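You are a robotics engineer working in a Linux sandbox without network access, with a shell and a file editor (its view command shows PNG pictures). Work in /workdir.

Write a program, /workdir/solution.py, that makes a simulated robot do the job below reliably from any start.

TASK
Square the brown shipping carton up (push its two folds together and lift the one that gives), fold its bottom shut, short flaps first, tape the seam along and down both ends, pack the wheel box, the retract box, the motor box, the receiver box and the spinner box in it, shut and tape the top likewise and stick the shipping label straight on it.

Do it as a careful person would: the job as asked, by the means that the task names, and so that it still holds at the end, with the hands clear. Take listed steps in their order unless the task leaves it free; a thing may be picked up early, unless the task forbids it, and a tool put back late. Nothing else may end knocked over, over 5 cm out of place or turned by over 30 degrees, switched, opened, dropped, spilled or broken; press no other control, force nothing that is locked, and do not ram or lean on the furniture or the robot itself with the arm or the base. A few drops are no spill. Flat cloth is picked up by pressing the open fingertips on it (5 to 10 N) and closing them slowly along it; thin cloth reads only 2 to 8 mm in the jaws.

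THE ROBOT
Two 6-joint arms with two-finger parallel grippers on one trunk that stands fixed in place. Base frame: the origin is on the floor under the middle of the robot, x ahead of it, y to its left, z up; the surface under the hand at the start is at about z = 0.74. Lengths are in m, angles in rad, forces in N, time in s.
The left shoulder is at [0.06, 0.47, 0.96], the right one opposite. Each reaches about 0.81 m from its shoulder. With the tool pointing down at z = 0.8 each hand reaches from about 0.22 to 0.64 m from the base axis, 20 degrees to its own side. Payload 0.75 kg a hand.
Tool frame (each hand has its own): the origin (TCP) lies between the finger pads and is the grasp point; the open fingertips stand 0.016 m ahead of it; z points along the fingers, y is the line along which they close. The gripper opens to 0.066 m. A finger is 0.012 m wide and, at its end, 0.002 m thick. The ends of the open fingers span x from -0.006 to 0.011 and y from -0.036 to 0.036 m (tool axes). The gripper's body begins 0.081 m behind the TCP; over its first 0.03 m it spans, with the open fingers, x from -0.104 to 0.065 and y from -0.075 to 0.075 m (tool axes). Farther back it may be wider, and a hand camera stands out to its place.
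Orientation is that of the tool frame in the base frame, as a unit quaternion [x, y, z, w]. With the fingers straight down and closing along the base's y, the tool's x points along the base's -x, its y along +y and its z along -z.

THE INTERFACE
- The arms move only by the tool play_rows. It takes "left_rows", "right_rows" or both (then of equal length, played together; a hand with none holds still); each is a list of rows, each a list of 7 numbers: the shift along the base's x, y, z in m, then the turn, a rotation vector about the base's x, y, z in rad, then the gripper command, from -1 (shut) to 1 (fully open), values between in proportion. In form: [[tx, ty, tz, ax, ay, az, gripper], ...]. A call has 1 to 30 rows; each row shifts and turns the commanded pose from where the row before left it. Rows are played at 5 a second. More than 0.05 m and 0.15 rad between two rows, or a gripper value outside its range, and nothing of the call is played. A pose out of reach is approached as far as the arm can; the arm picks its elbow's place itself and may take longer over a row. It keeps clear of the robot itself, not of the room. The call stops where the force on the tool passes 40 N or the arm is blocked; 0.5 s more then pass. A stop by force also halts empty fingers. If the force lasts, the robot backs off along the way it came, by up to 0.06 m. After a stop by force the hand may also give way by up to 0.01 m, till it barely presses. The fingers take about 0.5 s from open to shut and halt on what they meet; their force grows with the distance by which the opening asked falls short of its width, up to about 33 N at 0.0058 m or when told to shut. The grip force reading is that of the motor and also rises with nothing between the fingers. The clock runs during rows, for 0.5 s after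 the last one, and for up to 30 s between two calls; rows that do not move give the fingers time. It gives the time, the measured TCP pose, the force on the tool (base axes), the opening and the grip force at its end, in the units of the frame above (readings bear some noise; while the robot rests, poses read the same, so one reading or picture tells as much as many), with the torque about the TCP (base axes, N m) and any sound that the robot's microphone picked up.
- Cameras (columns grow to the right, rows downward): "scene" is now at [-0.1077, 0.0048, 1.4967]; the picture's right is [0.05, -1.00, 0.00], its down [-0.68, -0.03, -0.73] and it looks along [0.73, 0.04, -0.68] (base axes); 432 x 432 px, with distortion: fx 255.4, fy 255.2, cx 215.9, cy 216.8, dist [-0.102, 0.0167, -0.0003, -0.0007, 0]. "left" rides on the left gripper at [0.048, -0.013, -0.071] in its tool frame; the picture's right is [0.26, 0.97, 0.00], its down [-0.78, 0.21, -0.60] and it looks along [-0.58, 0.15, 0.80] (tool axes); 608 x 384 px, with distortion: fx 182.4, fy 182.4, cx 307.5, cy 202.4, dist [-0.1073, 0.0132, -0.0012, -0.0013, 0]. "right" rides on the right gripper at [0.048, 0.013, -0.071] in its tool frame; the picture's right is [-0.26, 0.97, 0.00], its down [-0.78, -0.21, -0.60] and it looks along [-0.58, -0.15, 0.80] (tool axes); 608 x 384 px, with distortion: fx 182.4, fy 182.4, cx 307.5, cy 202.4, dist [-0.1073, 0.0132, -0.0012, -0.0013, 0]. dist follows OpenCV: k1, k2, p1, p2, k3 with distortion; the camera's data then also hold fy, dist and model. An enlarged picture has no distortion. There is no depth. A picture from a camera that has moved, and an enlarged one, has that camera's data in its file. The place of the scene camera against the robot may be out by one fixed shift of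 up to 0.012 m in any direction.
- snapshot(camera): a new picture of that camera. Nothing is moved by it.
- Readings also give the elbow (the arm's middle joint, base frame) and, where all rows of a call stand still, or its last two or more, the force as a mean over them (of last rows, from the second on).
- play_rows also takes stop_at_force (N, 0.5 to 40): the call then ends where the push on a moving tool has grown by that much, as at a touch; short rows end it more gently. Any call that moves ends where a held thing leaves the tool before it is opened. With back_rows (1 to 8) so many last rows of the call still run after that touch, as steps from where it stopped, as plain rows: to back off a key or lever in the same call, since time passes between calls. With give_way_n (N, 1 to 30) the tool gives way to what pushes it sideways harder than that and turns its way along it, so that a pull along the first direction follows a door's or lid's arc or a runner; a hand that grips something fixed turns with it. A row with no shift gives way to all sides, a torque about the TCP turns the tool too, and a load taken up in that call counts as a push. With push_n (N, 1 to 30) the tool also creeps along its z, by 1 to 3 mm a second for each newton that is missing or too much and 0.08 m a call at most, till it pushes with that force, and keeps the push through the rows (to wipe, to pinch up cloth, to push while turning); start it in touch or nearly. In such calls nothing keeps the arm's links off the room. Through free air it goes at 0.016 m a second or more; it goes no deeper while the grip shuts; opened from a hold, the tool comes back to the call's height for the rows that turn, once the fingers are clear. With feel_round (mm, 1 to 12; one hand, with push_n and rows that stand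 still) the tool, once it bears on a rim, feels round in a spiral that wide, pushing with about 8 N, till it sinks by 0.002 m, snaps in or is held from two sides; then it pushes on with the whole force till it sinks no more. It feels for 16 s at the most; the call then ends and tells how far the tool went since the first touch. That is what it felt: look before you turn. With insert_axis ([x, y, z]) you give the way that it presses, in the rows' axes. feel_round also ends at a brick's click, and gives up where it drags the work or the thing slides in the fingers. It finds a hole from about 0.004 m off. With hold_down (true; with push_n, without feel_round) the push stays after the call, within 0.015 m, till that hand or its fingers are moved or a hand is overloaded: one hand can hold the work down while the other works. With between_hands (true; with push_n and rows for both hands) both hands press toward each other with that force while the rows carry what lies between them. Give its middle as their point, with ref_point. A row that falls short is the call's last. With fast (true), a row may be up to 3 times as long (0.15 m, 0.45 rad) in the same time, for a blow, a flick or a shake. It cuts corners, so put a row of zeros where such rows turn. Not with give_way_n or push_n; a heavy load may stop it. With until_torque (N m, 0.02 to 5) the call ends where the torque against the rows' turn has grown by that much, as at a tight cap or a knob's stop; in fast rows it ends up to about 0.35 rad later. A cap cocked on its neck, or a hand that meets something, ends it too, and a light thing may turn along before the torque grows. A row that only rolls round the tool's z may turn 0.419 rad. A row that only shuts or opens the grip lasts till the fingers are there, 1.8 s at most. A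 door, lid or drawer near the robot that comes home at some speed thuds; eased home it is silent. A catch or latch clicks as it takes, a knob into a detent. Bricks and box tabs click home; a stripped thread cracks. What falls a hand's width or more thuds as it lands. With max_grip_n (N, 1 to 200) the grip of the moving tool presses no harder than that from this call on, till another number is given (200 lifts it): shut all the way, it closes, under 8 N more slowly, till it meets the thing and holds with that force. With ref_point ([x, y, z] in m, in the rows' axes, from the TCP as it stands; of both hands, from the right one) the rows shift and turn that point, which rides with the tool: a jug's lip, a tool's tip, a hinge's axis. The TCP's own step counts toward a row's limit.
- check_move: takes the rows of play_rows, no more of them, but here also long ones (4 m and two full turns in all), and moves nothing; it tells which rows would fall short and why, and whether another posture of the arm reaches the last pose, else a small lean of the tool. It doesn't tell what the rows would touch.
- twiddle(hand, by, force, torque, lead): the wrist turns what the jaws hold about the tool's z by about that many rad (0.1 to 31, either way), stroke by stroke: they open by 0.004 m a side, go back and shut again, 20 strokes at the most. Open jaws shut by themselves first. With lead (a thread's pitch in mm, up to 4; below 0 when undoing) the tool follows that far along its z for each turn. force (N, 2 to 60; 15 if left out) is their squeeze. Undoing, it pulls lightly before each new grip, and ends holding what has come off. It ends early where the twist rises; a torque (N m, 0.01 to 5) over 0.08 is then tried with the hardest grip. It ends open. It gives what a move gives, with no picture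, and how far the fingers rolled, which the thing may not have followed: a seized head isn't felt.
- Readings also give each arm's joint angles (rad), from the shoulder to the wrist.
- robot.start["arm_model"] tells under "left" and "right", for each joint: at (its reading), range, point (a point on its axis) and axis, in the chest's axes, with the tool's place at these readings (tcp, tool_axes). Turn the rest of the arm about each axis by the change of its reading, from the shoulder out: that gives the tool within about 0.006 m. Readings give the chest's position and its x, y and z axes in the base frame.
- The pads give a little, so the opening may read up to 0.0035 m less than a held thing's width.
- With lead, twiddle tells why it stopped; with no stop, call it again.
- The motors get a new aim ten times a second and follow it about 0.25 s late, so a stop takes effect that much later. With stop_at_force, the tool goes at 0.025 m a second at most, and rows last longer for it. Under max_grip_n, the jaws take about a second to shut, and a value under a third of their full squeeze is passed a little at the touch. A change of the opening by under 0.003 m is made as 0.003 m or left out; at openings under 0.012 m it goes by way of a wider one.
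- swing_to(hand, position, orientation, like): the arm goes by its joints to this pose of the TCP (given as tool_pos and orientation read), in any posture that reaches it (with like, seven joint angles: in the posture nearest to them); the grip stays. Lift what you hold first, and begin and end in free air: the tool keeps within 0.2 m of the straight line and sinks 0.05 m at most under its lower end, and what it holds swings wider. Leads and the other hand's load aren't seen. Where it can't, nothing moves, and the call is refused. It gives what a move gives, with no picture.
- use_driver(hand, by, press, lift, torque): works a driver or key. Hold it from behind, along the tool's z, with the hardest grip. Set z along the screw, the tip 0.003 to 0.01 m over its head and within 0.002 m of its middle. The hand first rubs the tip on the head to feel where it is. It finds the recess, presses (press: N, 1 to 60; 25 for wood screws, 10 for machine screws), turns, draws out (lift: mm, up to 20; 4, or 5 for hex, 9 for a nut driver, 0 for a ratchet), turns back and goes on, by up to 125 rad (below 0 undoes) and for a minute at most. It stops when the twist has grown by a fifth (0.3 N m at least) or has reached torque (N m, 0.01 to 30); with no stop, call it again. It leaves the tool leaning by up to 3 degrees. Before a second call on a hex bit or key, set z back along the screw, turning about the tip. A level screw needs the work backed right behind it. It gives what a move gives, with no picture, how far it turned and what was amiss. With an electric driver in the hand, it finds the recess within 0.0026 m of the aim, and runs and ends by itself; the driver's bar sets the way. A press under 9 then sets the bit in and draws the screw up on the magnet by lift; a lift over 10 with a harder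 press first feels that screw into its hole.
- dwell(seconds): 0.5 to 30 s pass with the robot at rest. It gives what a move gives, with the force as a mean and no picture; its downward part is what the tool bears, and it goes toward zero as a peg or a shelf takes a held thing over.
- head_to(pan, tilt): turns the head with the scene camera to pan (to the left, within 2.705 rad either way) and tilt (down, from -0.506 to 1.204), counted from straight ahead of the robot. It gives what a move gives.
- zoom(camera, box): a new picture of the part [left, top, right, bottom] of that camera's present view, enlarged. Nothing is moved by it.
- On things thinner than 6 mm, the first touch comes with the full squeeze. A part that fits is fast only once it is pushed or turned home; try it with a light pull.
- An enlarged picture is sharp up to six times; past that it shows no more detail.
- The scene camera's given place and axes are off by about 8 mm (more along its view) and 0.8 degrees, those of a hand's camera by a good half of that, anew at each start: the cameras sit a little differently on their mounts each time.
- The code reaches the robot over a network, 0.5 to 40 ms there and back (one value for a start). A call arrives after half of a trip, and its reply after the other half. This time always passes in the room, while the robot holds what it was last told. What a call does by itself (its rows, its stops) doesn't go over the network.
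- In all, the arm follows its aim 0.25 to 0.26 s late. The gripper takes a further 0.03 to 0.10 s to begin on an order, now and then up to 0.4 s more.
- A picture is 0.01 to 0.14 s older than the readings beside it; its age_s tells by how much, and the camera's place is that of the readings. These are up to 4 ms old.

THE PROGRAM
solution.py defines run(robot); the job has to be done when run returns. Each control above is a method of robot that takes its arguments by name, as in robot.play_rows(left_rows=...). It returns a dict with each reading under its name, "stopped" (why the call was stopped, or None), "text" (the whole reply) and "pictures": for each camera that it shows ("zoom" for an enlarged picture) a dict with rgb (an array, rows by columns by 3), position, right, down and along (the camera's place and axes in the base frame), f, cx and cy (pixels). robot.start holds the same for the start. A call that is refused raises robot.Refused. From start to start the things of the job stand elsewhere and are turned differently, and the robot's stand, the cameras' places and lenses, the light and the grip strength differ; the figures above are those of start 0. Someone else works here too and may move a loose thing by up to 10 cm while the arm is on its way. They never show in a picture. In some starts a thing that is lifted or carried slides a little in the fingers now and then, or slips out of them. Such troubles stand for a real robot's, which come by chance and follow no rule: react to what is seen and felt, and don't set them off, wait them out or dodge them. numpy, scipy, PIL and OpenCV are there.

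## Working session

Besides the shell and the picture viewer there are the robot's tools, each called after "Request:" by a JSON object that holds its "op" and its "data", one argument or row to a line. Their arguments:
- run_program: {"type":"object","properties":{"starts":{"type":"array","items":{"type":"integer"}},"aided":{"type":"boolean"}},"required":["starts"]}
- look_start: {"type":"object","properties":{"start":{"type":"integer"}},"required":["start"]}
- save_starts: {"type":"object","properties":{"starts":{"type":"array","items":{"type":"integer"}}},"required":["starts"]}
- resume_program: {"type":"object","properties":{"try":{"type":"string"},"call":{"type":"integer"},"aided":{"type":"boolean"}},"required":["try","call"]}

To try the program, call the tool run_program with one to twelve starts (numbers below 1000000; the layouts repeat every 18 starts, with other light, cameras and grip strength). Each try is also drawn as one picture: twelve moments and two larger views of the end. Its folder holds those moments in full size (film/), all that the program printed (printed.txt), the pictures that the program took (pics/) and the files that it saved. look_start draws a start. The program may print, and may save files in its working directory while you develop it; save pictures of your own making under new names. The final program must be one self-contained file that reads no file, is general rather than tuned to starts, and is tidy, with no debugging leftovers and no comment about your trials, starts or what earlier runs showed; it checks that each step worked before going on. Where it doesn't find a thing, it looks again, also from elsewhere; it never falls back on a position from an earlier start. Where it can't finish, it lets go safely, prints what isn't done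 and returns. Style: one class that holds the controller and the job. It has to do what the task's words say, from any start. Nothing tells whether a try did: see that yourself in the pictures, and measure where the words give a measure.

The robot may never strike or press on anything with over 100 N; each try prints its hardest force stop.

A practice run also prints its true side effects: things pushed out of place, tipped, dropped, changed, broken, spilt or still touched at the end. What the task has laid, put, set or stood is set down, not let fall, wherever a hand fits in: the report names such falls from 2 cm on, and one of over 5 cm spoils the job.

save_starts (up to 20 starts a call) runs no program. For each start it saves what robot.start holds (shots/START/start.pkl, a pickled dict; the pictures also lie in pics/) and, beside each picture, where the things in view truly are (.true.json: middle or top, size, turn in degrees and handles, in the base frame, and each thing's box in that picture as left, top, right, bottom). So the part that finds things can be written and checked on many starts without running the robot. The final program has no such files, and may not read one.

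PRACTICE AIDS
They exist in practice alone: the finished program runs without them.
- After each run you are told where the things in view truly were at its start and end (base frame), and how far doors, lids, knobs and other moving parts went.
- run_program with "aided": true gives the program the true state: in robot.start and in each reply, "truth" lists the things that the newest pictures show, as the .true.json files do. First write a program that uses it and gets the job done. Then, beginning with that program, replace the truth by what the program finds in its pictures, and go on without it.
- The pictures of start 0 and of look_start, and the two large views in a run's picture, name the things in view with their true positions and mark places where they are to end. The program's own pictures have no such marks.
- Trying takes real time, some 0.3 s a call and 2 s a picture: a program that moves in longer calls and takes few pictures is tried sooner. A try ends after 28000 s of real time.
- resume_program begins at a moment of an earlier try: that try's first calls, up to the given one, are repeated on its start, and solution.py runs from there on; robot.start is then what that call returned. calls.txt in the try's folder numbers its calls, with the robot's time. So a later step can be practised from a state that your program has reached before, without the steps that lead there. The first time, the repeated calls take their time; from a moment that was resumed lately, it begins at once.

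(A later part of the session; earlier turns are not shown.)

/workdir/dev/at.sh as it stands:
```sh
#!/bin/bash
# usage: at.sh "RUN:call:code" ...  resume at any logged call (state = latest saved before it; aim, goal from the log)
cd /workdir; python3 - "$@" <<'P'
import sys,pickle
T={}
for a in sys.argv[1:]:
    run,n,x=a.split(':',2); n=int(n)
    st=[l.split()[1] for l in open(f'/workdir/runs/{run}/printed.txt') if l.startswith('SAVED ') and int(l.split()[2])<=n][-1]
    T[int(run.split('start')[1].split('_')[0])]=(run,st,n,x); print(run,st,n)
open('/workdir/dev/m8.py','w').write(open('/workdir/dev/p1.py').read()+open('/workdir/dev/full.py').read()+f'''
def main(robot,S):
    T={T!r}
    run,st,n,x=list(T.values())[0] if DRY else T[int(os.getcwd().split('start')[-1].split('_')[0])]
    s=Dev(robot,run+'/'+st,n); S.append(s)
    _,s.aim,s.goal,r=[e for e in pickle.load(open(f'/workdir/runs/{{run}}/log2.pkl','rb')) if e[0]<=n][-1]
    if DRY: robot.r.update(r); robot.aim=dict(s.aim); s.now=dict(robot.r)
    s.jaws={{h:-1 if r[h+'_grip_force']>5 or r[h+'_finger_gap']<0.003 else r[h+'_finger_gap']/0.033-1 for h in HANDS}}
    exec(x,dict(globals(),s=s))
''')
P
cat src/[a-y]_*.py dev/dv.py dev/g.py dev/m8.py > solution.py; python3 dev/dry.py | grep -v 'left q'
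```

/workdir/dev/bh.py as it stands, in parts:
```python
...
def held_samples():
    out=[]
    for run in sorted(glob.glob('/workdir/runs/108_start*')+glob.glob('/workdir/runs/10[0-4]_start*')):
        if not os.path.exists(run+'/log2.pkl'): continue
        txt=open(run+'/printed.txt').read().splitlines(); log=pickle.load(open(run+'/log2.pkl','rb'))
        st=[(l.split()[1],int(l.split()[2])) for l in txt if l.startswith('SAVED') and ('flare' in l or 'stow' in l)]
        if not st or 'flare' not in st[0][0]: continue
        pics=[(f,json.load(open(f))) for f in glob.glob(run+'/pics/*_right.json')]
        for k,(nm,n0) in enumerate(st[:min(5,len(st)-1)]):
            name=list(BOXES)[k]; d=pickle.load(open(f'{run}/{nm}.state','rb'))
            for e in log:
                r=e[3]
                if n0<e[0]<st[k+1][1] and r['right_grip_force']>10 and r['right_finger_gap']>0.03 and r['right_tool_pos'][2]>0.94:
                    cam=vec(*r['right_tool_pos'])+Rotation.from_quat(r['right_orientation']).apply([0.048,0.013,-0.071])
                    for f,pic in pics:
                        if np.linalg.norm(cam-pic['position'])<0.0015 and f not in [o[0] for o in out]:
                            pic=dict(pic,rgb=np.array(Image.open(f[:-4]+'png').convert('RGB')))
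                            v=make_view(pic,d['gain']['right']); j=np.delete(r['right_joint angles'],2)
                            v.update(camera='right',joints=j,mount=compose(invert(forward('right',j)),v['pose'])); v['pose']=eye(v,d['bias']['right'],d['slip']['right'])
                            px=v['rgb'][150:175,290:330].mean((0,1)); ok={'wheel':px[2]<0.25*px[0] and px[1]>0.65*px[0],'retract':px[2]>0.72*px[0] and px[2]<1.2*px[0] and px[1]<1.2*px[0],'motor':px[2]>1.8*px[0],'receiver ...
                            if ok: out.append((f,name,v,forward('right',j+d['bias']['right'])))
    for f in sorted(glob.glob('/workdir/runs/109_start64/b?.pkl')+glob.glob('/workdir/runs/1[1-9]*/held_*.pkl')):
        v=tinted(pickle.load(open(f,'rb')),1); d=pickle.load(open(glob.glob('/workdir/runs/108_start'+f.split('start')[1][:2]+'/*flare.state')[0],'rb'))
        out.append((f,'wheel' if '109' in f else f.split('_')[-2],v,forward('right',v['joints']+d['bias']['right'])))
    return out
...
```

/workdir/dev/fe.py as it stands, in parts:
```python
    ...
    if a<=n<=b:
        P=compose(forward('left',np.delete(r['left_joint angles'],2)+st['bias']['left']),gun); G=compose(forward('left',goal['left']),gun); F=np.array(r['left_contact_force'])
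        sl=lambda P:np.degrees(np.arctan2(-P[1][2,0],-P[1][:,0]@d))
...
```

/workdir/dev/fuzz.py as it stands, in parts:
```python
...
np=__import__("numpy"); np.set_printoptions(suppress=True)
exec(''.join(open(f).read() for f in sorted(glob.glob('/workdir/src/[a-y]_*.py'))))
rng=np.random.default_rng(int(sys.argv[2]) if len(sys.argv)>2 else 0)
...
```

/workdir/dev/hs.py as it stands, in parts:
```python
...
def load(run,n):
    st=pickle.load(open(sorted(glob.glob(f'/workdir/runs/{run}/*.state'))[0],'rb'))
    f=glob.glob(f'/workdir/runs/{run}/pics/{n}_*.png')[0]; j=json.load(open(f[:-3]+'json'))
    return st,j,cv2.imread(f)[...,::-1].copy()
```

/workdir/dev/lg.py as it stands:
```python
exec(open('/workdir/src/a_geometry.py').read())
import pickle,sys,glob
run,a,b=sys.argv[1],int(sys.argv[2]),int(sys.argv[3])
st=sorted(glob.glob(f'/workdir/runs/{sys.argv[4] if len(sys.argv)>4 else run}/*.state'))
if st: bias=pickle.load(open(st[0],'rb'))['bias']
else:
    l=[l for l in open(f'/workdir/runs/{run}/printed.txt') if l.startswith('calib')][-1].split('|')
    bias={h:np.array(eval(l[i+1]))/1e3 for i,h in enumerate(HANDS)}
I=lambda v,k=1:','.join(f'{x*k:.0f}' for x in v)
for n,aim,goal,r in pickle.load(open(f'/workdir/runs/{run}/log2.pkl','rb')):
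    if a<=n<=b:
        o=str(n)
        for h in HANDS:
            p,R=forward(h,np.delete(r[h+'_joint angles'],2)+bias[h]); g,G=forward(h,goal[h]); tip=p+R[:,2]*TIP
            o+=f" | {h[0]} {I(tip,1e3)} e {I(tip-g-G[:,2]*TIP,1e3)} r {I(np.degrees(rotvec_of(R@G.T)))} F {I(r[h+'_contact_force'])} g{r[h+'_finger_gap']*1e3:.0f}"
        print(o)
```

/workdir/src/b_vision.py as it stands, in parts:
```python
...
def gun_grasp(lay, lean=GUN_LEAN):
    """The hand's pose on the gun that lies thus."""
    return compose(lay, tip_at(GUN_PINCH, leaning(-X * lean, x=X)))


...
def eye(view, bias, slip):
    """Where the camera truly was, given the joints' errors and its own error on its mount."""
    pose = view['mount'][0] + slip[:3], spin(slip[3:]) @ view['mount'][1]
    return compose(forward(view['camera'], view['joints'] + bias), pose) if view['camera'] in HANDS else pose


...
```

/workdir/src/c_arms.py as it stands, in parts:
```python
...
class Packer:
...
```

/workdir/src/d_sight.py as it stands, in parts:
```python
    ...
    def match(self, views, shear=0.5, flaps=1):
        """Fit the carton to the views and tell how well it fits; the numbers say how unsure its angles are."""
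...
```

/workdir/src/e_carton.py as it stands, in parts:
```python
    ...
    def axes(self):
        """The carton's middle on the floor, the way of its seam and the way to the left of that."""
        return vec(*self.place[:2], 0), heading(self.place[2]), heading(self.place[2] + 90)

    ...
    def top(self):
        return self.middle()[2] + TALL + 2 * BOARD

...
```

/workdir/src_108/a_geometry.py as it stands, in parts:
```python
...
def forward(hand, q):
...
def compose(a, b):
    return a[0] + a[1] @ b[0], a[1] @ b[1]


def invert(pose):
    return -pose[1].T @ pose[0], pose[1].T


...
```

```bash
cd /workdir; python3 dev/lg.py 108_start61 190 203 | cut -d'|' -f1,2 | grep -n 'g2' | head -2
bash dev/at.sh "108_start65:568:s.packed=set(BOXES);job(s,15,16);s.flaps('end',True)" "108_start70:598:s.packed=set(BOXES);job(s,15,16);s.flaps('end',True)" "108_start71:423:s.packed={'wheel','retract'};job(s,12,13)" "108_start64:369:
sz=BOXES['wheel'];held=invert((vec(0.016,0,0.024-sz[2]/2),leaning(X*26,x=X)));s.box='wheel',held,s.target('right')
try: s.stow_box('wheel',held)
except RuntimeError as e: print(e); s.thing('wheel box'); s.recover(); s.thing('wheel box'); job(s,10,11)
s.packed={'wheel'}
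_g=Dev.grip_box
def weak(s,n,p):
    _g(s,n,p)
    if s.box and not s.v.get('w'):
        s.v['w']=1; s.rise(0.86,'right'); s.grip(8,most=1,right=-1); s.grip(3,right=-1); s.peek(None,None,'held_'+n+'_0','right'); s.look('scene'); s.thing(n+' box')
Dev.grip_box=weak
job(s,11,12)" "108_start61:247:
g=[e for e in pickle.load(open('/workdir/runs/108_start61/log2.pkl','rb')) if e[0]>185 and e[3]['left_grip_force']>10][0]
G=gun_grasp((np.zeros(3),np.eye(3)));s.gun=invert(G);s.gun_place=s.gun_home=compose(forward('left',g[2]['left']),s.gun);print(s.gun_place[0]);s.tracing='-';s.return_gun();s.thing('red tape gun')"
```

```text
9:198 | l 383,298,753 e -1,-2,-0 r -0,-0,0 F -1,1,0 g22 
10:199 | l 294,297,1065 e -2,-2,2 r 1,2,-1 F 1,1,-8 g22 
108_start65 19stow 568
108_start70 19stow 598
108_start71 15stow 423
108_start64 14flare 369
108_start61 10hold 247
dry ok 68
```

Request:
{"op": "resume_program", "data": {
  "try": "108_start61",
  "call": 247,
  "aided": true
}}

```text
start 61: the program ran to its end; ended at 320 s after 2 calls; force stops 0; side effects: none; picture: runs/111_start61/film.png
truly, at the start (base frame, m): wheel box middle [0.61, -0.226, 0.755], turned 37.0 degrees; brown shipping carton inside top [0.412, 0.118, 0.828], turned -99.0 degrees; retract box middle [0.491, -0.27, 0.756], turned -21.0 degrees; motor box middle [0.35, -0.372, 0.76], turned -75.0 degrees; receiver box middle [0.386, -0.247, 0.752], turned -58.0 degrees; spinner box middle [0.459, -0.361, 0.761], turned -88.0 degrees; shipping label middle [0.536, 0.469, 0.815], turned -88.0 degrees; brown shipping carton left bottom flap middle [0.372, 0.159, 0.749], turned to 0.0 degrees (shut 90.0, open 0.0); brown shipping carton front bottom flap middle [0.363, 0.125, 0.742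], turned to 0.0 degrees (shut 90.0, open 0.0); brown shipping carton left wall middle [0.461, 0.146, 0.749], turned to 2.0 degrees (shut 90.0, open 0.0); brown shipping carton back bottom flap middle [0.337, -0.043, 0.752], turned to 0.0 degrees (shut 90.0, open 0.0); brown shipping carton back wall middle [0.43, -0.057, 0.752], turned to 178.0 degrees (shut 90.0, open 0.0); red tape gun middle [0.425, 0.32, 0.769], turned 0.0 degrees; brown shipping carton left top flap middle [0.55, 0.132, 0.749], turned to 0.0 degrees (shut 90.0, open 0.0); brown shipping carton front top flap middle [0.548, 0.097, 0.742], turned to 0.0 degrees (shut 90.0, open 0.0); brown shipping carton back top flap middle [0.523, -0.071, 0.752], turned to 0.0 degrees (shut 90.0, open 0.0)
truly, at the end (base frame, m): brown shipping carton middle [0.304, 0.13, 0.876], turned -138.0 degrees; wheel box middle [0.61, -0.226, 0.755], turned 37.0 degrees; brown shipping carton inside top [0.362, 0.066, 0.921], turned -138.0 degrees; retract box middle [0.493, -0.271, 0.756], turned -22.0 degrees; motor box middle [0.35, -0.372, 0.76], turned -75.0 degrees; receiver box middle [0.386, -0.247, 0.752], turned -58.0 degrees; spinner box middle [0.459, -0.361, 0.761], turned -88.0 degrees; shipping label middle [0.536, 0.469, 0.815], turned -88.0 degrees; red tape gun middle [0.32, 0.268, 0.782], turned -1.0 degrees; brown shipping carton front bottom flap middle [0.333, 0.098, 0.927], turned to 90.2 degrees (shut 90.0, open 0.0); brown shipping carton front top flap middle [0.305, 0.129, 0.783], turned to 1.4 degrees (shut 90.0, open 0.0); brown shipping carton back bottom flap middle [0.396, 0.038, 0.927], turned to 90.3 degrees (shut 90.0, open 0.0); brown shipping carton right bottom flap middle [0.305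, 0.016, 0.922], turned to 91.9 degrees (shut 90.0, open 0.0); brown shipping carton back wall middle [0.425, 0.006, 0.876], turned to 87.9 degrees (shut 90.0, open 0.0); label feeder middle [0.562, 0.47, 0.777], turned -88.0 degrees; brown shipping carton right wall middle [0.275, -0.014, 0.876], turned to 92.1 degrees (shut 90.0, open 0.0)
truly, parts that move: brown shipping carton left bottom flap turns from 90 (shut) to 0 (open) degrees: 0 at the start, 0 to 0 on the way, 0 at the end; brown shipping carton front bottom flap turns from 90 (shut) to 0 (open) degrees: 0 at the start, 0 to 90.2 on the way, 90.2 at the end; brown shipping carton left wall turns from 90 (shut) to 0 (open) degrees: 2 at the start, 2 to 2 on the way, 2 at the end; brown shipping carton back bottom flap turns from 90 (shut) to 0 (open) degrees: 0 at the start, 0 to 90.3 on the way, 90.3 at the end; brown shipping carton back wall turns from 90 (shut) to 0 (open) degrees: 178 at the start, 87.9 to 178 on the way, 87.9 at the end; brown shipping carton left top flap turns from 90 (shut) to 0 (open) degrees: 0 at the start, 0 to 0 on the way, 0 at the end; brown shipping carton front top flap turns from 90 (shut) to 0 (open) degrees: 0 at the start, 0 to 1.5 on the way, 1.4 at the end; brown shipping carton back top flap turns from 90 (shut) to 0 (open) degrees: 0 at the start, 0 to 0 on the way, 0 at the end
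```

Request:
{"op": "resume_program", "data": {
  "try": "108_start64",
  "call": 369,
  "aided": true
}}

```text
start 64: the program ran to its end; ended at 507 s after 70 calls; force stops 0; side effects: none; picture: runs/112_start64/film.png
truly, at the start (base frame, m): wheel box middle [0.459, -0.241, 0.755], turned -152.0 degrees; brown shipping carton inside top [0.345, 0.084, 0.828], turned -70.0 degrees; retract box middle [0.593, -0.28, 0.756], turned 11.0 degrees; motor box middle [0.327, -0.24, 0.76], turned 173.0 degrees; receiver box middle [0.338, -0.396, 0.752], turned -19.0 degrees; spinner box middle [0.662, -0.094, 0.761], turned -34.0 degrees; shipping label middle [0.492, 0.468, 0.815], turned -87.0 degrees; brown shipping carton left wall middle [0.374, 0.133, 0.749], turned to 2.0 degrees (shut 90.0, open 0.0); brown shipping carton left bottom flap middle [0.29, 0.101, 0.749], turned to 0.0 degrees (shut 90.0, open 0.0); brown shipping carton front bottom flap middle [0.299, 0.067, 0.742], turned to 0.0 degrees (shut 90.0, open 0.0); brown shipping carton left top flap middle [0.459, 0.164, 0.749], turned to 0.0 degrees (shut 90.0, open 0.0); brown shipping carton front top flap middle [0.474, 0.133, 0.742], turned to 0.0 degrees (shut 90.0, open 0.0); red tape gun middle [0.43, 0.32, 0.769], turned -1.0 degrees; brown shipping carton back bottom flap middle [0.358, -0.092, 0.752], turned to 0.0 degrees (shut 90.0, open 0.0); brown shipping carton back wall middle [0.446, -0.059, 0.752], turned to 178.0 degrees (shut 90.0, open 0.0); brown shipping carton back top flap middle [0.534, -0.026, 0.752], turned to 0.0 degrees (shut 90.0, open 0.0)
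truly, at the end (base frame, m): brown shipping carton middle [0.428, -0.007, 0.793], turned -140.0 degrees; wheel box middle [0.429, 0.107, 0.763], turned -140.0 degrees; brown shipping carton inside top [0.372, 0.059, 0.748], turned -140.0 degrees; retract box middle [0.429, 0.108, 0.794], turned 40.0 degrees; motor box middle [0.327, -0.24, 0.76], turned 173.0 degrees; receiver box middle [0.338, -0.396, 0.752], turned -19.0 degrees; spinner box middle [0.662, -0.094, 0.761], turned -34.0 degrees; shipping label middle [0.492, 0.468, 0.815], turned -87.0 degrees; brown shipping carton back top flap middle [0.313, 0.139, 0.885], turned to -15.8 degrees (shut 90.0, open 0.0); red tape gun middle [0.431, 0.324, 0.769], turned 2.0 degrees; brown shipping carton left top flap middle [0.467, 0.141, 0.883], turned to -1.0 degrees (shut 90.0, open 0.0); label feeder middle [0.518, 0.469, 0.777], turned -87.0 degrees; brown shipping carton back wall middle [0.321, 0.13, 0.792], turned to 87.9 degrees (shut 90.0, open 0.0); brown shipping carton left wall middle [0.467, 0.14, 0.793], turned to 92.1 degrees (shut 90.0, open 0.0); brown shipping carton right top flap middle [0.281, -0.017, 0.883], turned to 0.6 degrees (shut 90.0, open 0.0); brown shipping carton front top flap middle [0.436, -0.016, 0.885], turned to -17.6 degrees (shut 90.0, open 0.0)
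truly, parts that move: brown shipping carton left wall turns from 90 (shut) to 0 (open) degrees: 2 at the start, 2 to 92.1 on the way, 92.1 at the end; brown shipping carton left bottom flap turns from 90 (shut) to 0 (open) degrees: 0 at the start, 0 to 89.8 on the way, 89.7 at the end; brown shipping carton front bottom flap turns from 90 (shut) to 0 (open) degrees: 0 at the start, 0 to 89.7 on the way, 89.7 at the end; brown shipping carton left top flap turns from 90 (shut) to 0 (open) degrees: 0 at the start, -1 to 0 on the way, -1 at the end; brown shipping carton front top flap turns from 90 (shut) to 0 (open) degrees: 0 at the start, -17.6 to 0 on the way, -17.6 at the end; brown shipping carton back bottom flap turns from 90 (shut) to 0 (open) degrees: 0 at the start, 0 to 90 on the way, 90 at the end; brown shipping carton back wall turns from 90 (shut) to 0 (open) degrees: 178 at the start, 87.9 to 178 on the way, 87.9 at the end; brown shipping carton back top flap turns from 90 (shut) to 0 (open) degrees: 0 at the start, -15.8 to 0 on the way, -15.8 at the end
```

Request:
{"op": "resume_program", "data": {
  "try": "108_start65",
  "call": 568,
  "aided": true
}}

```text
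start 65: the program ran to its end; ended at 720 s after 70 calls; force stops 0; side effects: none; picture: runs/113_start65/film.png
truly, at the start (base frame, m): wheel box middle [0.591, -0.394, 0.755], turned -79.0 degrees; brown shipping carton inside top [0.339, 0.076, 0.828], turned -71.0 degrees; retract box middle [0.521, -0.284, 0.756], turned 130.0 degrees; motor box middle [0.343, -0.268, 0.76], turned -19.0 degrees; receiver box middle [0.699, -0.137, 0.752], turned -152.0 degrees; spinner box middle [0.681, -0.251, 0.761], turned 161.0 degrees; shipping label middle [0.564, 0.481, 0.815], turned -92.0 degrees; brown shipping carton back bottom flap middle [0.349, -0.101, 0.752], turned to 0.0 degrees (shut 90.0, open 0.0); brown shipping carton left bottom flap middle [0.285, 0.094, 0.749], turned to 0.0 degrees (shut 90.0, open 0.0); brown shipping carton back wall middle [0.438, -0.069, 0.752], turned to 178.0 degrees (shut 90.0, open 0.0); brown shipping carton front bottom flap middle [0.293, 0.06, 0.742], turned to 0.0 degrees (shut 90.0, open 0.0); brown shipping carton left wall middle [0.369, 0.124, 0.749], turned to 2.0 degrees (shut 90.0, open 0.0); brown shipping carton back top flap middle [0.526, -0.038, 0.752], turned to 0.0 degrees (shut 90.0, open 0.0); brown shipping carton left top flap middle [0.454, 0.154, 0.749], turned to 0.0 degrees (shut 90.0, open 0.0); brown shipping carton front top flap middle [0.47, 0.122, 0.742], turned to 0.0 degrees (shut 90.0, open 0.0)
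truly, at the end (base frame, m): brown shipping carton middle [0.413, -0.012, 0.792], turned -141.0 degrees; brown shipping carton inside top [0.358, 0.055, 0.748], turned -141.0 degrees; motor box middle [0.353, 0.053, 0.766], turned 40.0 degrees; spinner box middle [0.359, 0.058, 0.806], turned -141.0 degrees; shipping label middle [0.564, 0.481, 0.815], turned -92.0 degrees; brown shipping carton back top flap middle [0.328, 0.102, 0.873], turned to 45.7 degrees (shut 90.0, open 0.0); brown shipping carton left top flap middle [0.42, 0.108, 0.84], turned to 88.8 degrees (shut 90.0, open 0.0); red tape gun middle [0.518, 0.319, 0.769], turned 7.0 degrees; brown shipping carton back wall middle [0.308, 0.126, 0.792], turned to 87.9 degrees (shut 90.0, open 0.0); brown shipping carton left wall middle [0.455, 0.134, 0.792], turned to 92.1 degrees (shut 90.0, open 0.0); label feeder middle [0.59, 0.48, 0.777], turned -92.0 degrees; brown shipping carton front top flap middle [0.391, 0.014, 0.869], turned to 53.4 degrees (shut 90.0, open 0.0); brown shipping carton left bottom flap middle [0.42, 0.108, 0.745], turned to 89.8 degrees (shut 90.0, open 0.0); brown shipping carton back bottom flap middle [0.335, 0.092, 0.742], turned to 90.0 degrees (shut 90.0, open 0.0); brown shipping carton right top flap middle [0.301, 0.005, 0.838], turned to 92.0 degrees (shut 90.0, open 0.0)
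truly, parts that move: brown shipping carton back bottom flap turns from 90 (shut) to 0 (open) degrees: 0 at the start, -17.3 to 90.3 on the way, 90 at the end; brown shipping carton left bottom flap turns from 90 (shut) to 0 (open) degrees: 0 at the start, -1 to 172 on the way, 89.8 at the end; brown shipping carton back wall turns from 90 (shut) to 0 (open) degrees: 178 at the start, 75.8 to 178 on the way, 87.9 at the end; brown shipping carton front bottom flap turns from 90 (shut) to 0 (open) degrees: 0 at the start, -3.3 to 90.3 on the way, 90 at the end; brown shipping carton left wall turns from 90 (shut) to 0 (open) degrees: 2 at the start, 2 to 104.2 on the way, 92.1 at the end; brown shipping carton back top flap turns from 90 (shut) to 0 (open) degrees: 0 at the start, -40.8 to 90.3 on the way, 45.7 at the end; brown shipping carton left top flap turns from 90 (shut) to 0 (open) degrees: 0 at the start, -1.7 to 93.5 on the way, 88.8 at the end; brown shipping carton front top flap turns from 90 (shut) to 0 (open) degrees: 0 at the start, -37.1 to 90.3 on the way, 53.4 at the end
```

```bash
cd /workdir; for d in runs/11[1-3]_start*; do echo == $d; grep -v '^ *$' $d/printed.txt | cut -c1-190 | head -44; done
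```

```text
== runs/111_start61
[0.573 0.265 0.769]
[185]  | l p 301,296,1076 e -2,-3,0 r 1,2,-1 g 22
  <186 play_rows> stopped in row 8 (left hand): the held thing left the tool; the commanded pose is now the measured one
[186]  | l p 383,298,969 e 11,-1,192 r 1,43,0 g 0
~~~~^^^^^^^^^^^^^^^^^^^^^^^^^^^^^^^^^^^^^^^^^^^^^^^^^^^^^^^^^^^^^^^^^^^^^^^^^^^^^^^^^^^^^^^^^^^^^^^^^^^^^^^^^^^^
  File "solution.py", line 548, in glide
    self.drive(self.route(paths, shift, 0.12), push)
    ~~~~~~~~~~^^^^^^^^^^^^^^^^^^^^^^^^^^^^^^^^^^^^^^
  File "solution.py", line 531, in drive
    raise RuntimeError(f'a move was cut short ({reason})')
RuntimeError: a move was cut short (stopped in row 8 (left hand): the held thing left the tool; the commanded pose is now the measured one)
== runs/112_start64
   [324] f1 see1 q0.82 371,61,41,89 u -17,-1,-15,3: ktf=-16 ftf=-18 lbf=90 lw=92 rbf=90 true 375,62,793 yaw 40
   f15 feel wheel q0.52 err along -1 -> -2 age 0
[343] stowed wheel 428,106,763 yaw -140.0 tilt 0 | s,w 72,-3 age 0 g 66 hand 331,-379,1063 e 1,1,3 T 0,0,0,0,0,0
SAVED 15stow 343 t 465
     retract box {'centre': [0.587, -0.284, 0.846], 'yaw': 12.0, 'tilt': 2}
   [375] f23 see1 q0.72 371,60,41,89 u -17,-1,-15,3: ktf=-16 fbf=90 ftf=-18 lw=92 rbf=90 true 374,62,793 yaw 40
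   f37 feel retract q0.37 err along -2 -> -3 age 0
   f39 retract right q0.68 err 9,11 1 z -0
[391] stowed retract 429,108,794 yaw 40.0 tilt 0 | s,w 75,-2 age 0 g 66 hand 328,-381,1063 e -2,-1,3 T 0,0,0,0,0,0
SAVED 16stow 391 t 507
ALL DONE
== runs/113_start65
   [571] f1 see1 q0.90 371,61,41,89 u -16,-1,-17,3: ktf=-17 ftf=-16 lw=92 rbf=90 true 369,61,792 yaw 41
   [637] f6 see3 q0.92 362,56,39,88 u 55,90,48,91: ktf=46 ftf=53 lbf=90 ltf=89 lw=92 in 358,55,748 yaw 39
SAVED 20fold 637 t 718
ALL DONE
   end: ktf=46 ftf=53 lbf=90 ltf=89 lw=92 in 358,55,748 yaw 39
```

```bash
cd /workdir; cat > dev/fc.py <<'P'
import glob,pickle,sys,os,re
exec(''.join(open(f).read() for f in sorted(glob.glob('/workdir/src/[a-y]_*.py'))))
G=invert(gun_grasp((np.zeros(3),np.eye(3))))
for run in sorted(sum((glob.glob(f'/workdir/runs/{a}_start*') for a in sys.argv[1].split(',')),[])):
    if not os.path.exists(run+'/log2.pkl'): continue
    txt=open(run+'/printed.txt').read().splitlines(); log=pickle.load(open(run+'/log2.pkl','rb'))
    heard={int(m[1]):m[2] for l in txt if (m:=re.match(r'\s+<(\d+) play_rows>.*heard: (.*)',l))}
    for nm,n0 in [(l.split()[1],int(l.split()[2])) for l in txt if l.startswith('SAVED') and 'hold' in l]:
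        d=pickle.load(open(f'{run}/{nm}.state','rb')); s=Packer.__new__(Packer); s.__dict__.update(d); c,D,W=s.axes(); o=[]
        for n,aim,goal,r in log:
            if n0<n<n0+75 and r['left_grip_force']>10:
                g=compose(forward('left',np.delete(r['left_joint angles'],2)+d['bias']['left']),G); p=g[0]-c; h=-g[1][:,0]; phi=np.degrees(np.arctan2(h[2],h@D))
                if p@D>0.118 and abs(p@W)<0.03 and p[2]<s.top()-0.012:
                    o.append(f"{p@D*1e3:.0f},{(p[2]-s.top())*1e3:.0f}/{phi:.0f}"+('r' if 'rip' in heard.get(n,'') else '')+('*' if 'snap' in heard.get(n,'') else ''))
        print(run[14:].replace('start',''),s.stance[0],' '.join(o[:16]))
P
python3 dev/fc.py 108,100
```

```text
100_48 o 148,-16/33 143,-24/23 136,-26/19r 134,-35/19 134,-39/18r 134,-41/18 133,-53/18 132,-67/29 132,-66/35 132,-66/41 132,-65/47 138,-62/53 144,-60/60 149,-57/67 155,-54/74 159,-49/81
100_49 o 336,-164/179 344,-145/179 339,-163/178 339,-162/179 336,-162/180
100_50 o 143,-15/23 133,-16/19r 131,-25/18 130,-31/17 129,-36/17r 129,-47/17 128,-52/28 128,-51/34 127,-49/41 128,-50/47 130,-50/53* 173,-48/44
100_50 u 140,-15/22 134,-16/19r 132,-26/19r 130,-30/17 129,-38/17r 129,-46/18r* 167,-51/43
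100_51 o 318,-164/179 147,-13/23 138,-13/19r 136,-25/18 134,-28/17 134,-34/17 134,-46/17r 133,-48/28 132,-47/34 130,-47/40 132,-47/47 134,-47/53* 176,-40/44 322,-146/179 319,-164/178 318,-164/179
100_51 u 341,-82/180 148,-12/23 135,-22/19r 133,-29/18 132,-36/18r 132,-44/18 130,-45/29r* 174,-47/43 344,-67/179 338,-84/178 339,-82/179 341,-82/179
100_52 o 302,-159/-180 138,-13/22 134,-13/18r 133,-16/18 133,-27/16r 132,-36/16 132,-43/16r 133,-47/28 133,-47/34 133,-46/40 132,-47/46 135,-47/52 138,-46/59* 169,-46/43 311,-146/179 305,-164/178
100_52 u 137,-13/23 133,-18/19 129,-27/17r 128,-39/18 126,-43/17 125,-46/29 124,-45/35 124,-45/41 124,-45/47 127,-44/53* 165,-46/44
100_53 o 321,-160/-180 140,-19/23 133,-19/19r 131,-27/19 129,-32/18 129,-38/18r 129,-48/18 128,-53/29 127,-53/35 125,-52/41 126,-51/47 128,-51/53 130,-49/59 136,-48/66 140,-46/73 144,-41/79
100_53 u 
100_53 u 139,-17/23 134,-18/19r 130,-28/19 128,-30/18 128,-39/18r 128,-46/18 125,-49/29r* 169,-51/44
100_54 o 311,-160/-180 141,-20/24 134,-21/19r 133,-29/19 133,-34/18 134,-36/18 133,-49/18r 132,-55/29 131,-54/35 131,-55/41 132,-54/47 134,-54/53 137,-53/60 141,-50/66 148,-45/73 152,-42/79
100_55 o 330,-165/179 141,-12/23 137,-14/19r 136,-23/19 134,-27/17 134,-36/17 134,-44/17r 133,-46/28 134,-46/34 134,-46/40 134,-47/46 137,-46/53* 170,-44/44 333,-148/179 329,-165/178 327,-164/179
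100_55 u 343,-81/180 345,-68/179 343,-82/178 343,-82/179 343,-80/180
100_55 u 350,-82/179 353,-68/179 351,-83/178 351,-82/179 348,-82/180
100_55 u 355,-84/179 356,-68/178 353,-83/178 355,-82/179 354,-83/179
100_55 u 358,-84/179 138,-20/19 136,-28/18r 136,-38/18 135,-44/18r 134,-42/29 133,-41/36 132,-40/42 133,-40/48 135,-39/54 138,-37/61* 176,-41/45 359,-65/179 356,-83/178 357,-83/179 358,-84/179
100_55 u 363,-83/179 366,-67/179 364,-83/178 364,-83/179 364,-84/179
100_56 o 334,-164/179 147,-12/23 137,-13/19r 127,-43/28 125,-42/35 125,-40/47 126,-40/53 127,-41/59 131,-39/66 132,-36/72 135,-33/78 337,-146/179 332,-164/178 335,-164/179 337,-162/180
100_56 u 135,-14/24r 130,-22/24 127,-28/23r 127,-40/23r*
100_57 o 139,-15/23 135,-17/19r 134,-24/19 134,-29/17 133,-35/17 133,-47/18r 132,-53/28 132,-53/35 133,-53/41 132,-52/47 136,-52/53* 171,-49/44
100_57 u 383,-80/180 138,-15/23 134,-17/19r 133,-25/19r 132,-29/17 132,-36/17 132,-45/17r 130,-51/28 131,-50/34 130,-49/41 131,-50/47 133,-49/53* 169,-47/44 380,-72/178 377,-87/178
100_58 o 307,-162/180 312,-148/179 308,-166/179 304,-163/179
100_58 u 321,-79/-180 322,-65/179 319,-83/179 318,-80/180
100_59 o 314,-161/180 316,-146/179 314,-166/178 315,-161/180
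100_59 o 323,-163/180 146,-35/79 323,-148/179 321,-166/178 322,-164/179 324,-162/180
100_59 u 352,-81/180 350,-67/179 347,-85/178 350,-82/179 349,-82/180
100_59 u 350,-83/180 347,-67/179 345,-86/178 347,-82/179 347,-82/180
108_60 o 304,-162/180 134,-46/35 133,-46/41 140,-41/66 143,-37/72 145,-33/79
108_60 o 303,-162/180 136,-43/58 139,-41/65 141,-38/71 145,-35/78 310,-146/179 308,-149/180
108_60 u 309,-80/-180 310,-67/-179 304,-81/180 311,-79/-180
108_60 u 291,-79/-180 296,-70/180 289,-68/-179 286,-81/180
108_60 u 305,-79/-179 312,-72/-180 307,-76/180 304,-81/180
108_60 u 305,-82/180 304,-70/-180 302,-82/-180
108_61 o 286,-161/-180 147,-24/24 139,-25/20r 136,-34/20 133,-37/19 132,-44/18 133,-48/19 129,-54/30 129,-51/35 127,-51/42 128,-51/48 131,-47/54 134,-45/60 140,-43/67 144,-38/73 143,-34/80
108_62 o 148,-19/23 136,-16/18r 132,-24/18r 131,-31/17r 131,-33/17 131,-40/17 130,-41/28 128,-41/34 128,-41/40 128,-40/46 131,-39/52 133,-38/59* 177,-42/43
108_62 u 144,-17/23 136,-16/19r 133,-24/18 130,-26/18 130,-31/18 128,-42/17r 127,-43/28r* 168,-44/43
108_63 o 324,-162/180 148,-18/23 140,-19/19r 137,-26/18 136,-31/17 136,-34/17r 135,-44/17 132,-49/28 131,-46/34 131,-44/40 131,-44/46 132,-44/52 134,-42/59 136,-39/65 143,-35/72 145,-32/79
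108_63 u 338,-81/180
108_64 o 291,-163/180 138,-40/73 140,-35/80
108_65 o 140,-18/23 134,-18/20r 133,-23/19 132,-26/18 132,-35/17 132,-42/17r 132,-44/29 131,-45/35 131,-45/41 132,-46/47 135,-45/53 137,-45/60* 169,-44/44
108_66 o 292,-159/-179 145,-19/23 139,-21/19r 137,-28/19 137,-36/17 137,-35/17 138,-42/18 134,-46/28 133,-44/34 131,-43/40 131,-44/46 132,-41/52 138,-41/59 143,-38/65 147,-35/72 151,-32/79
108_66 u 142,-23/23 136,-23/20r 132,-30/19 129,-32/18r 127,-40/18r* 170,-48/44
108_67 o 336,-163/180 337,-145/179 336,-152/179 334,-168/178
108_67 u 357,-83/179 359,-64/179 358,-71/179 356,-87/178
108_68 o 128,-46/34 129,-43/52 133,-42/59 138,-41/66 141,-38/72 144,-35/79
108_68 u 151,-13/33 146,-30/24 137,-29/20r 130,-40/18r* 130,-42/19 130,-56/18r 126,-68/29 124,-67/35 126,-65/41 132,-64/47 137,-61/54 141,-58/60 146,-54/67 149,-50/74 152,-45/81 175,-52/45
108_68 u 
108_69 o 319,-160/-180 325,-148/179 320,-149/180 316,-162/179
108_69 u 
108_70 o 
108_70 u 283,-180/144 296,-81/-180 301,-70/180 294,-68/-179 291,-82/180 282,-174/144
108_70 u 260,-177/144 269,-82/180 276,-72/180 269,-70/-180 268,-82/180 262,-177/144
108_70 u 273,-179/144 284,-81/-180 289,-74/180 284,-74/-180 283,-81/-180 276,-177/144
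108_70 u 270,-181/143 280,-81/180 288,-71/180 278,-68/-179 276,-82/180 270,-177/143
108_71 o 319,-161/180 138,-20/23 136,-20/19r 134,-24/19 134,-29/17 134,-32/17 134,-43/17r 134,-45/28 133,-45/34 134,-46/41 133,-46/47 137,-46/53 139,-44/59* 169,-44/44 319,-147/179 321,-147/-180
```

```bash
cd /workdir; bash dev/at.sh "108_start61:233:
G=gun_grasp((np.zeros(3),np.eye(3)));s.gun=invert(G);s.heard='';gunline(s,'0',True)
k=runno()-114
wall,rise=s.roller_place()
def go(*m,**kw):
    if 'snap' not in s.heard or DRY: s.roll(m,**kw); gunline(s,I(m)+' F '+I(s.now['left_contact_force']),True); s.flaps(only='x')
if k<=0:
    for a in range(24,61,6): go(wall,rise,a,-5,0)
if k==1:
    for a in (30,42,50): go(wall+3,rise,a,-1,0)
    s.peek(placed(s.pose('left'),s.gun[0]),0.15,'z0'); s.peek(None,None,'z1','right')
    for dz in (10,20,30,40): go(wall+3,rise-dz,54,-2,0)
if k==2:
    for a in (30,42,50): go(wall+3,rise,a,-1,0)
    for dx in (10,20,30,40,50,60,70,80): go(wall+dx,rise,52,0,0)
s.peek(placed(s.pose('left'),s.gun[0]),0.15,'z2')"
```

```text
108_start61 10hold 233
dry ok 16
```

Request:
{"op": "resume_program", "data": {
  "try": "108_start61",
  "call": 233,
  "aided": true
}}

```text
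start 61: the program ran to its end; ended at 293 s after 10 calls; force stops 0; side effects: spares carton back bottom is still touched; tape gun is still touched; picture: runs/114_start61/film.png
truly, at the start (base frame, m): wheel box middle [0.61, -0.226, 0.755], turned 37.0 degrees; brown shipping carton inside top [0.412, 0.118, 0.828], turned -99.0 degrees; retract box middle [0.491, -0.27, 0.756], turned -21.0 degrees; motor box middle [0.35, -0.372, 0.76], turned -75.0 degrees; receiver box middle [0.386, -0.247, 0.752], turned -58.0 degrees; spinner box middle [0.459, -0.361, 0.761], turned -88.0 degrees; shipping label middle [0.536, 0.469, 0.815], turned -88.0 degrees; brown shipping carton left bottom flap middle [0.372, 0.159, 0.749], turned to 0.0 degrees (shut 90.0, open 0.0); brown shipping carton front bottom flap middle [0.363, 0.125, 0.742], turned to 0.0 degrees (shut 90.0, open 0.0); brown shipping carton left wall middle [0.461, 0.146, 0.749], turned to 2.0 degrees (shut 90.0, open 0.0); brown shipping carton back bottom flap middle [0.337, -0.043, 0.752], turned to 0.0 degrees (shut 90.0, open 0.0); brown shipping carton back wall middle [0.43, -0.057, 0.752], turned to 178.0 degrees (shut 90.0, open 0.0); red tape gun middle [0.425, 0.32, 0.769], turned 0.0 degrees; brown shipping carton left top flap middle [0.55, 0.132, 0.749], turned to 0.0 degrees (shut 90.0, open 0.0); brown shipping carton front top flap middle [0.548, 0.097, 0.742], turned to 0.0 degrees (shut 90.0, open 0.0); brown shipping carton back top flap middle [0.523, -0.071, 0.752], turned to 0.0 degrees (shut 90.0, open 0.0)
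truly, at the end (base frame, m): brown shipping carton middle [0.304, 0.134, 0.876], turned -138.0 degrees; wheel box middle [0.61, -0.226, 0.755], turned 37.0 degrees; brown shipping carton inside top [0.362, 0.07, 0.921], turned -138.0 degrees; retract box middle [0.493, -0.271, 0.756], turned -22.0 degrees; motor box middle [0.35, -0.372, 0.76], turned -75.0 degrees; receiver box middle [0.386, -0.247, 0.752], turned -58.0 degrees; spinner box middle [0.459, -0.361, 0.761], turned -88.0 degrees; shipping label middle [0.536, 0.469, 0.815], turned -88.0 degrees; brown shipping carton back bottom flap middle [0.396, 0.042, 0.927], turned to 90.3 degrees (shut 90.0, open 0.0); brown shipping carton back wall middle [0.426, 0.01, 0.876], turned to 87.9 degrees (shut 90.0, open 0.0); red tape gun middle [0.514, 0.198, 0.996], turned -135.0 degrees; brown shipping carton right bottom flap middle [0.305, 0.02, 0.922], turned to 91.9 degrees (shut 90.0, open 0.0); brown shipping carton front bottom flap middle [0.333, 0.102, 0.927], turned to 90.3 degrees (shut 90.0, open 0.0); brown shipping carton left bottom flap middle [0.424, 0.124, 0.922], turned to 91.1 degrees (shut 90.0, open 0.0); brown shipping carton right wall middle [0.275, -0.011, 0.876], turned to 92.1 degrees (shut 90.0, open 0.0); brown shipping carton back top flap middle [0.426, 0.009, 0.783], turned to -1.1 degrees (shut 90.0, open 0.0)
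truly, parts that move: brown shipping carton left bottom flap turns from 90 (shut) to 0 (open) degrees: 0 at the start, 0 to 172 on the way, 91.1 at the end; brown shipping carton front bottom flap turns from 90 (shut) to 0 (open) degrees: 0 at the start, -3.5 to 90.3 on the way, 90.3 at the end; brown shipping carton left wall turns from 90 (shut) to 0 (open) degrees: 2 at the start, 2 to 109.7 on the way, 92.1 at the end; brown shipping carton back bottom flap turns from 90 (shut) to 0 (open) degrees: 0 at the start, -21 to 90.3 on the way, 90.3 at the end; brown shipping carton back wall turns from 90 (shut) to 0 (open) degrees: 178 at the start, 70.3 to 178 on the way, 87.9 at the end; brown shipping carton left top flap turns from 90 (shut) to 0 (open) degrees: 0 at the start, -1.2 to 0 on the way, -1 at the end; brown shipping carton front top flap turns from 90 (shut) to 0 (open) degrees: 0 at the start, 0 to 4.4 on the way, 2.9 at the end; brown shipping carton back top flap turns from 90 (shut) to 0 (open) degrees: 0 at the start, -3.1 to 2.4 on the way, -1.1 at the end
```

Request:
{"op": "resume_program", "data": {
  "try": "108_start61",
  "call": 233,
  "aided": true
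}}

```text
start 61: the program ran to its end; ended at 296 s after 18 calls; force stops 0; side effects: spares carton back bottom is still touched; tape gun is still touched; picture: runs/115_start61/film.png
truly, at the start (base frame, m): wheel box middle [0.61, -0.226, 0.755], turned 37.0 degrees; brown shipping carton inside top [0.412, 0.118, 0.828], turned -99.0 degrees; retract box middle [0.491, -0.27, 0.756], turned -21.0 degrees; motor box middle [0.35, -0.372, 0.76], turned -75.0 degrees; receiver box middle [0.386, -0.247, 0.752], turned -58.0 degrees; spinner box middle [0.459, -0.361, 0.761], turned -88.0 degrees; shipping label middle [0.536, 0.469, 0.815], turned -88.0 degrees; brown shipping carton left bottom flap middle [0.372, 0.159, 0.749], turned to 0.0 degrees (shut 90.0, open 0.0); brown shipping carton front bottom flap middle [0.363, 0.125, 0.742], turned to 0.0 degrees (shut 90.0, open 0.0); brown shipping carton left wall middle [0.461, 0.146, 0.749], turned to 2.0 degrees (shut 90.0, open 0.0); brown shipping carton back bottom flap middle [0.337, -0.043, 0.752], turned to 0.0 degrees (shut 90.0, open 0.0); brown shipping carton back wall middle [0.43, -0.057, 0.752], turned to 178.0 degrees (shut 90.0, open 0.0); red tape gun middle [0.425, 0.32, 0.769], turned 0.0 degrees; brown shipping carton left top flap middle [0.55, 0.132, 0.749], turned to 0.0 degrees (shut 90.0, open 0.0); brown shipping carton front top flap middle [0.548, 0.097, 0.742], turned to 0.0 degrees (shut 90.0, open 0.0); brown shipping carton back top flap middle [0.523, -0.071, 0.752], turned to 0.0 degrees (shut 90.0, open 0.0)
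truly, at the end (base frame, m): brown shipping carton middle [0.304, 0.134, 0.876], turned -138.0 degrees; wheel box middle [0.61, -0.226, 0.755], turned 37.0 degrees; brown shipping carton inside top [0.362, 0.07, 0.921], turned -138.0 degrees; retract box middle [0.493, -0.271, 0.756], turned -22.0 degrees; motor box middle [0.35, -0.372, 0.76], turned -75.0 degrees; receiver box middle [0.386, -0.247, 0.752], turned -58.0 degrees; spinner box middle [0.459, -0.361, 0.761], turned -88.0 degrees; shipping label middle [0.536, 0.469, 0.815], turned -88.0 degrees; brown shipping carton back bottom flap middle [0.396, 0.042, 0.927], turned to 90.3 degrees (shut 90.0, open 0.0); brown shipping carton back wall middle [0.426, 0.01, 0.876], turned to 87.9 degrees (shut 90.0, open 0.0); red tape gun middle [0.511, 0.199, 0.986], turned -133.0 degrees; brown shipping carton right bottom flap middle [0.305, 0.02, 0.922], turned to 91.9 degrees (shut 90.0, open 0.0); brown shipping carton front bottom flap middle [0.333, 0.102, 0.927], turned to 90.3 degrees (shut 90.0, open 0.0); brown shipping carton left bottom flap middle [0.424, 0.124, 0.922], turned to 91.1 degrees (shut 90.0, open 0.0); brown shipping carton right wall middle [0.275, -0.011, 0.876], turned to 92.1 degrees (shut 90.0, open 0.0); brown shipping carton back top flap middle [0.426, 0.009, 0.783], turned to -1.1 degrees (shut 90.0, open 0.0)
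truly, parts that move: brown shipping carton left bottom flap turns from 90 (shut) to 0 (open) degrees: 0 at the start, 0 to 91.1 on the way, 91.1 at the end; brown shipping carton front bottom flap turns from 90 (shut) to 0 (open) degrees: 0 at the start, 0 to 90.3 on the way, 90.3 at the end; brown shipping carton left wall turns from 90 (shut) to 0 (open) degrees: 2 at the start, 2 to 92.1 on the way, 92.1 at the end; brown shipping carton back bottom flap turns from 90 (shut) to 0 (open) degrees: 0 at the start, 0 to 90.3 on the way, 90.3 at the end; brown shipping carton back wall turns from 90 (shut) to 0 (open) degrees: 178 at the start, 87.9 to 178 on the way, 87.9 at the end; brown shipping carton left top flap turns from 90 (shut) to 0 (open) degrees: 0 at the start, 0 to 0 on the way, 0 at the end; brown shipping carton front top flap turns from 90 (shut) to 0 (open) degrees: 0 at the start, 0 to 0 on the way, 0 at the end; brown shipping carton back top flap turns from 90 (shut) to 0 (open) degrees: 0 at the start, -1.1 to 0 on the way, -1.1 at the end
```

Request:
{"op": "resume_program", "data": {
  "try": "108_start61",
  "call": 233,
  "aided": true
}}

```text
start 61: the program ran to its end; ended at 299 s after 24 calls; force stops 0; side effects: spares carton back bottom is still touched; tape gun is still touched; picture: runs/116_start61/film.png
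truly, at the start (base frame, m): wheel box middle [0.61, -0.226, 0.755], turned 37.0 degrees; brown shipping carton inside top [0.412, 0.118, 0.828], turned -99.0 degrees; retract box middle [0.491, -0.27, 0.756], turned -21.0 degrees; motor box middle [0.35, -0.372, 0.76], turned -75.0 degrees; receiver box middle [0.386, -0.247, 0.752], turned -58.0 degrees; spinner box middle [0.459, -0.361, 0.761], turned -88.0 degrees; shipping label middle [0.536, 0.469, 0.815], turned -88.0 degrees; brown shipping carton left bottom flap middle [0.372, 0.159, 0.749], turned to 0.0 degrees (shut 90.0, open 0.0); brown shipping carton front bottom flap middle [0.363, 0.125, 0.742], turned to 0.0 degrees (shut 90.0, open 0.0); brown shipping carton left wall middle [0.461, 0.146, 0.749], turned to 2.0 degrees (shut 90.0, open 0.0); brown shipping carton back bottom flap middle [0.337, -0.043, 0.752], turned to 0.0 degrees (shut 90.0, open 0.0); brown shipping carton back wall middle [0.43, -0.057, 0.752], turned to 178.0 degrees (shut 90.0, open 0.0); red tape gun middle [0.425, 0.32, 0.769], turned 0.0 degrees; brown shipping carton left top flap middle [0.55, 0.132, 0.749], turned to 0.0 degrees (shut 90.0, open 0.0); brown shipping carton front top flap middle [0.548, 0.097, 0.742], turned to 0.0 degrees (shut 90.0, open 0.0); brown shipping carton back top flap middle [0.523, -0.071, 0.752], turned to 0.0 degrees (shut 90.0, open 0.0)
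truly, at the end (base frame, m): brown shipping carton middle [0.304, 0.134, 0.876], turned -138.0 degrees; wheel box middle [0.61, -0.226, 0.755], turned 37.0 degrees; brown shipping carton inside top [0.362, 0.07, 0.921], turned -138.0 degrees; retract box middle [0.493, -0.271, 0.756], turned -22.0 degrees; motor box middle [0.35, -0.372, 0.76], turned -75.0 degrees; receiver box middle [0.386, -0.247, 0.752], turned -58.0 degrees; spinner box middle [0.459, -0.361, 0.761], turned -88.0 degrees; shipping label middle [0.536, 0.469, 0.815], turned -88.0 degrees; brown shipping carton back bottom flap middle [0.397, 0.042, 0.927], turned to 90.3 degrees (shut 90.0, open 0.0); brown shipping carton back wall middle [0.426, 0.01, 0.876], turned to 87.9 degrees (shut 90.0, open 0.0); red tape gun middle [0.563, 0.236, 1.012], turned -131.0 degrees; brown shipping carton right bottom flap middle [0.306, 0.02, 0.922], turned to 91.9 degrees (shut 90.0, open 0.0); brown shipping carton front bottom flap middle [0.333, 0.102, 0.927], turned to 90.3 degrees (shut 90.0, open 0.0); brown shipping carton left bottom flap middle [0.424, 0.124, 0.922], turned to 91.1 degrees (shut 90.0, open 0.0); brown shipping carton right wall middle [0.275, -0.011, 0.876], turned to 92.1 degrees (shut 90.0, open 0.0); brown shipping carton back top flap middle [0.426, 0.009, 0.783], turned to -1.1 degrees (shut 90.0, open 0.0)
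truly, parts that move: brown shipping carton left bottom flap turns from 90 (shut) to 0 (open) degrees: 0 at the start, 0 to 91.1 on the way, 91.1 at the end; brown shipping carton front bottom flap turns from 90 (shut) to 0 (open) degrees: 0 at the start, 0 to 90.3 on the way, 90.3 at the end; brown shipping carton left wall turns from 90 (shut) to 0 (open) degrees: 2 at the start, 2 to 92.1 on the way, 92.1 at the end; brown shipping carton back bottom flap turns from 90 (shut) to 0 (open) degrees: 0 at the start, 0 to 90.3 on the way, 90.3 at the end; brown shipping carton back wall turns from 90 (shut) to 0 (open) degrees: 178 at the start, 87.9 to 178 on the way, 87.9 at the end; brown shipping carton left top flap turns from 90 (shut) to 0 (open) degrees: 0 at the start, 0 to 0 on the way, 0 at the end; brown shipping carton front top flap turns from 90 (shut) to 0 (open) degrees: 0 at the start, 0 to 0 on the way, 0 at the end; brown shipping carton back top flap turns from 90 (shut) to 0 (open) degrees: 0 at the start, -1.1 to 0 on the way, -1.1 at the end
```

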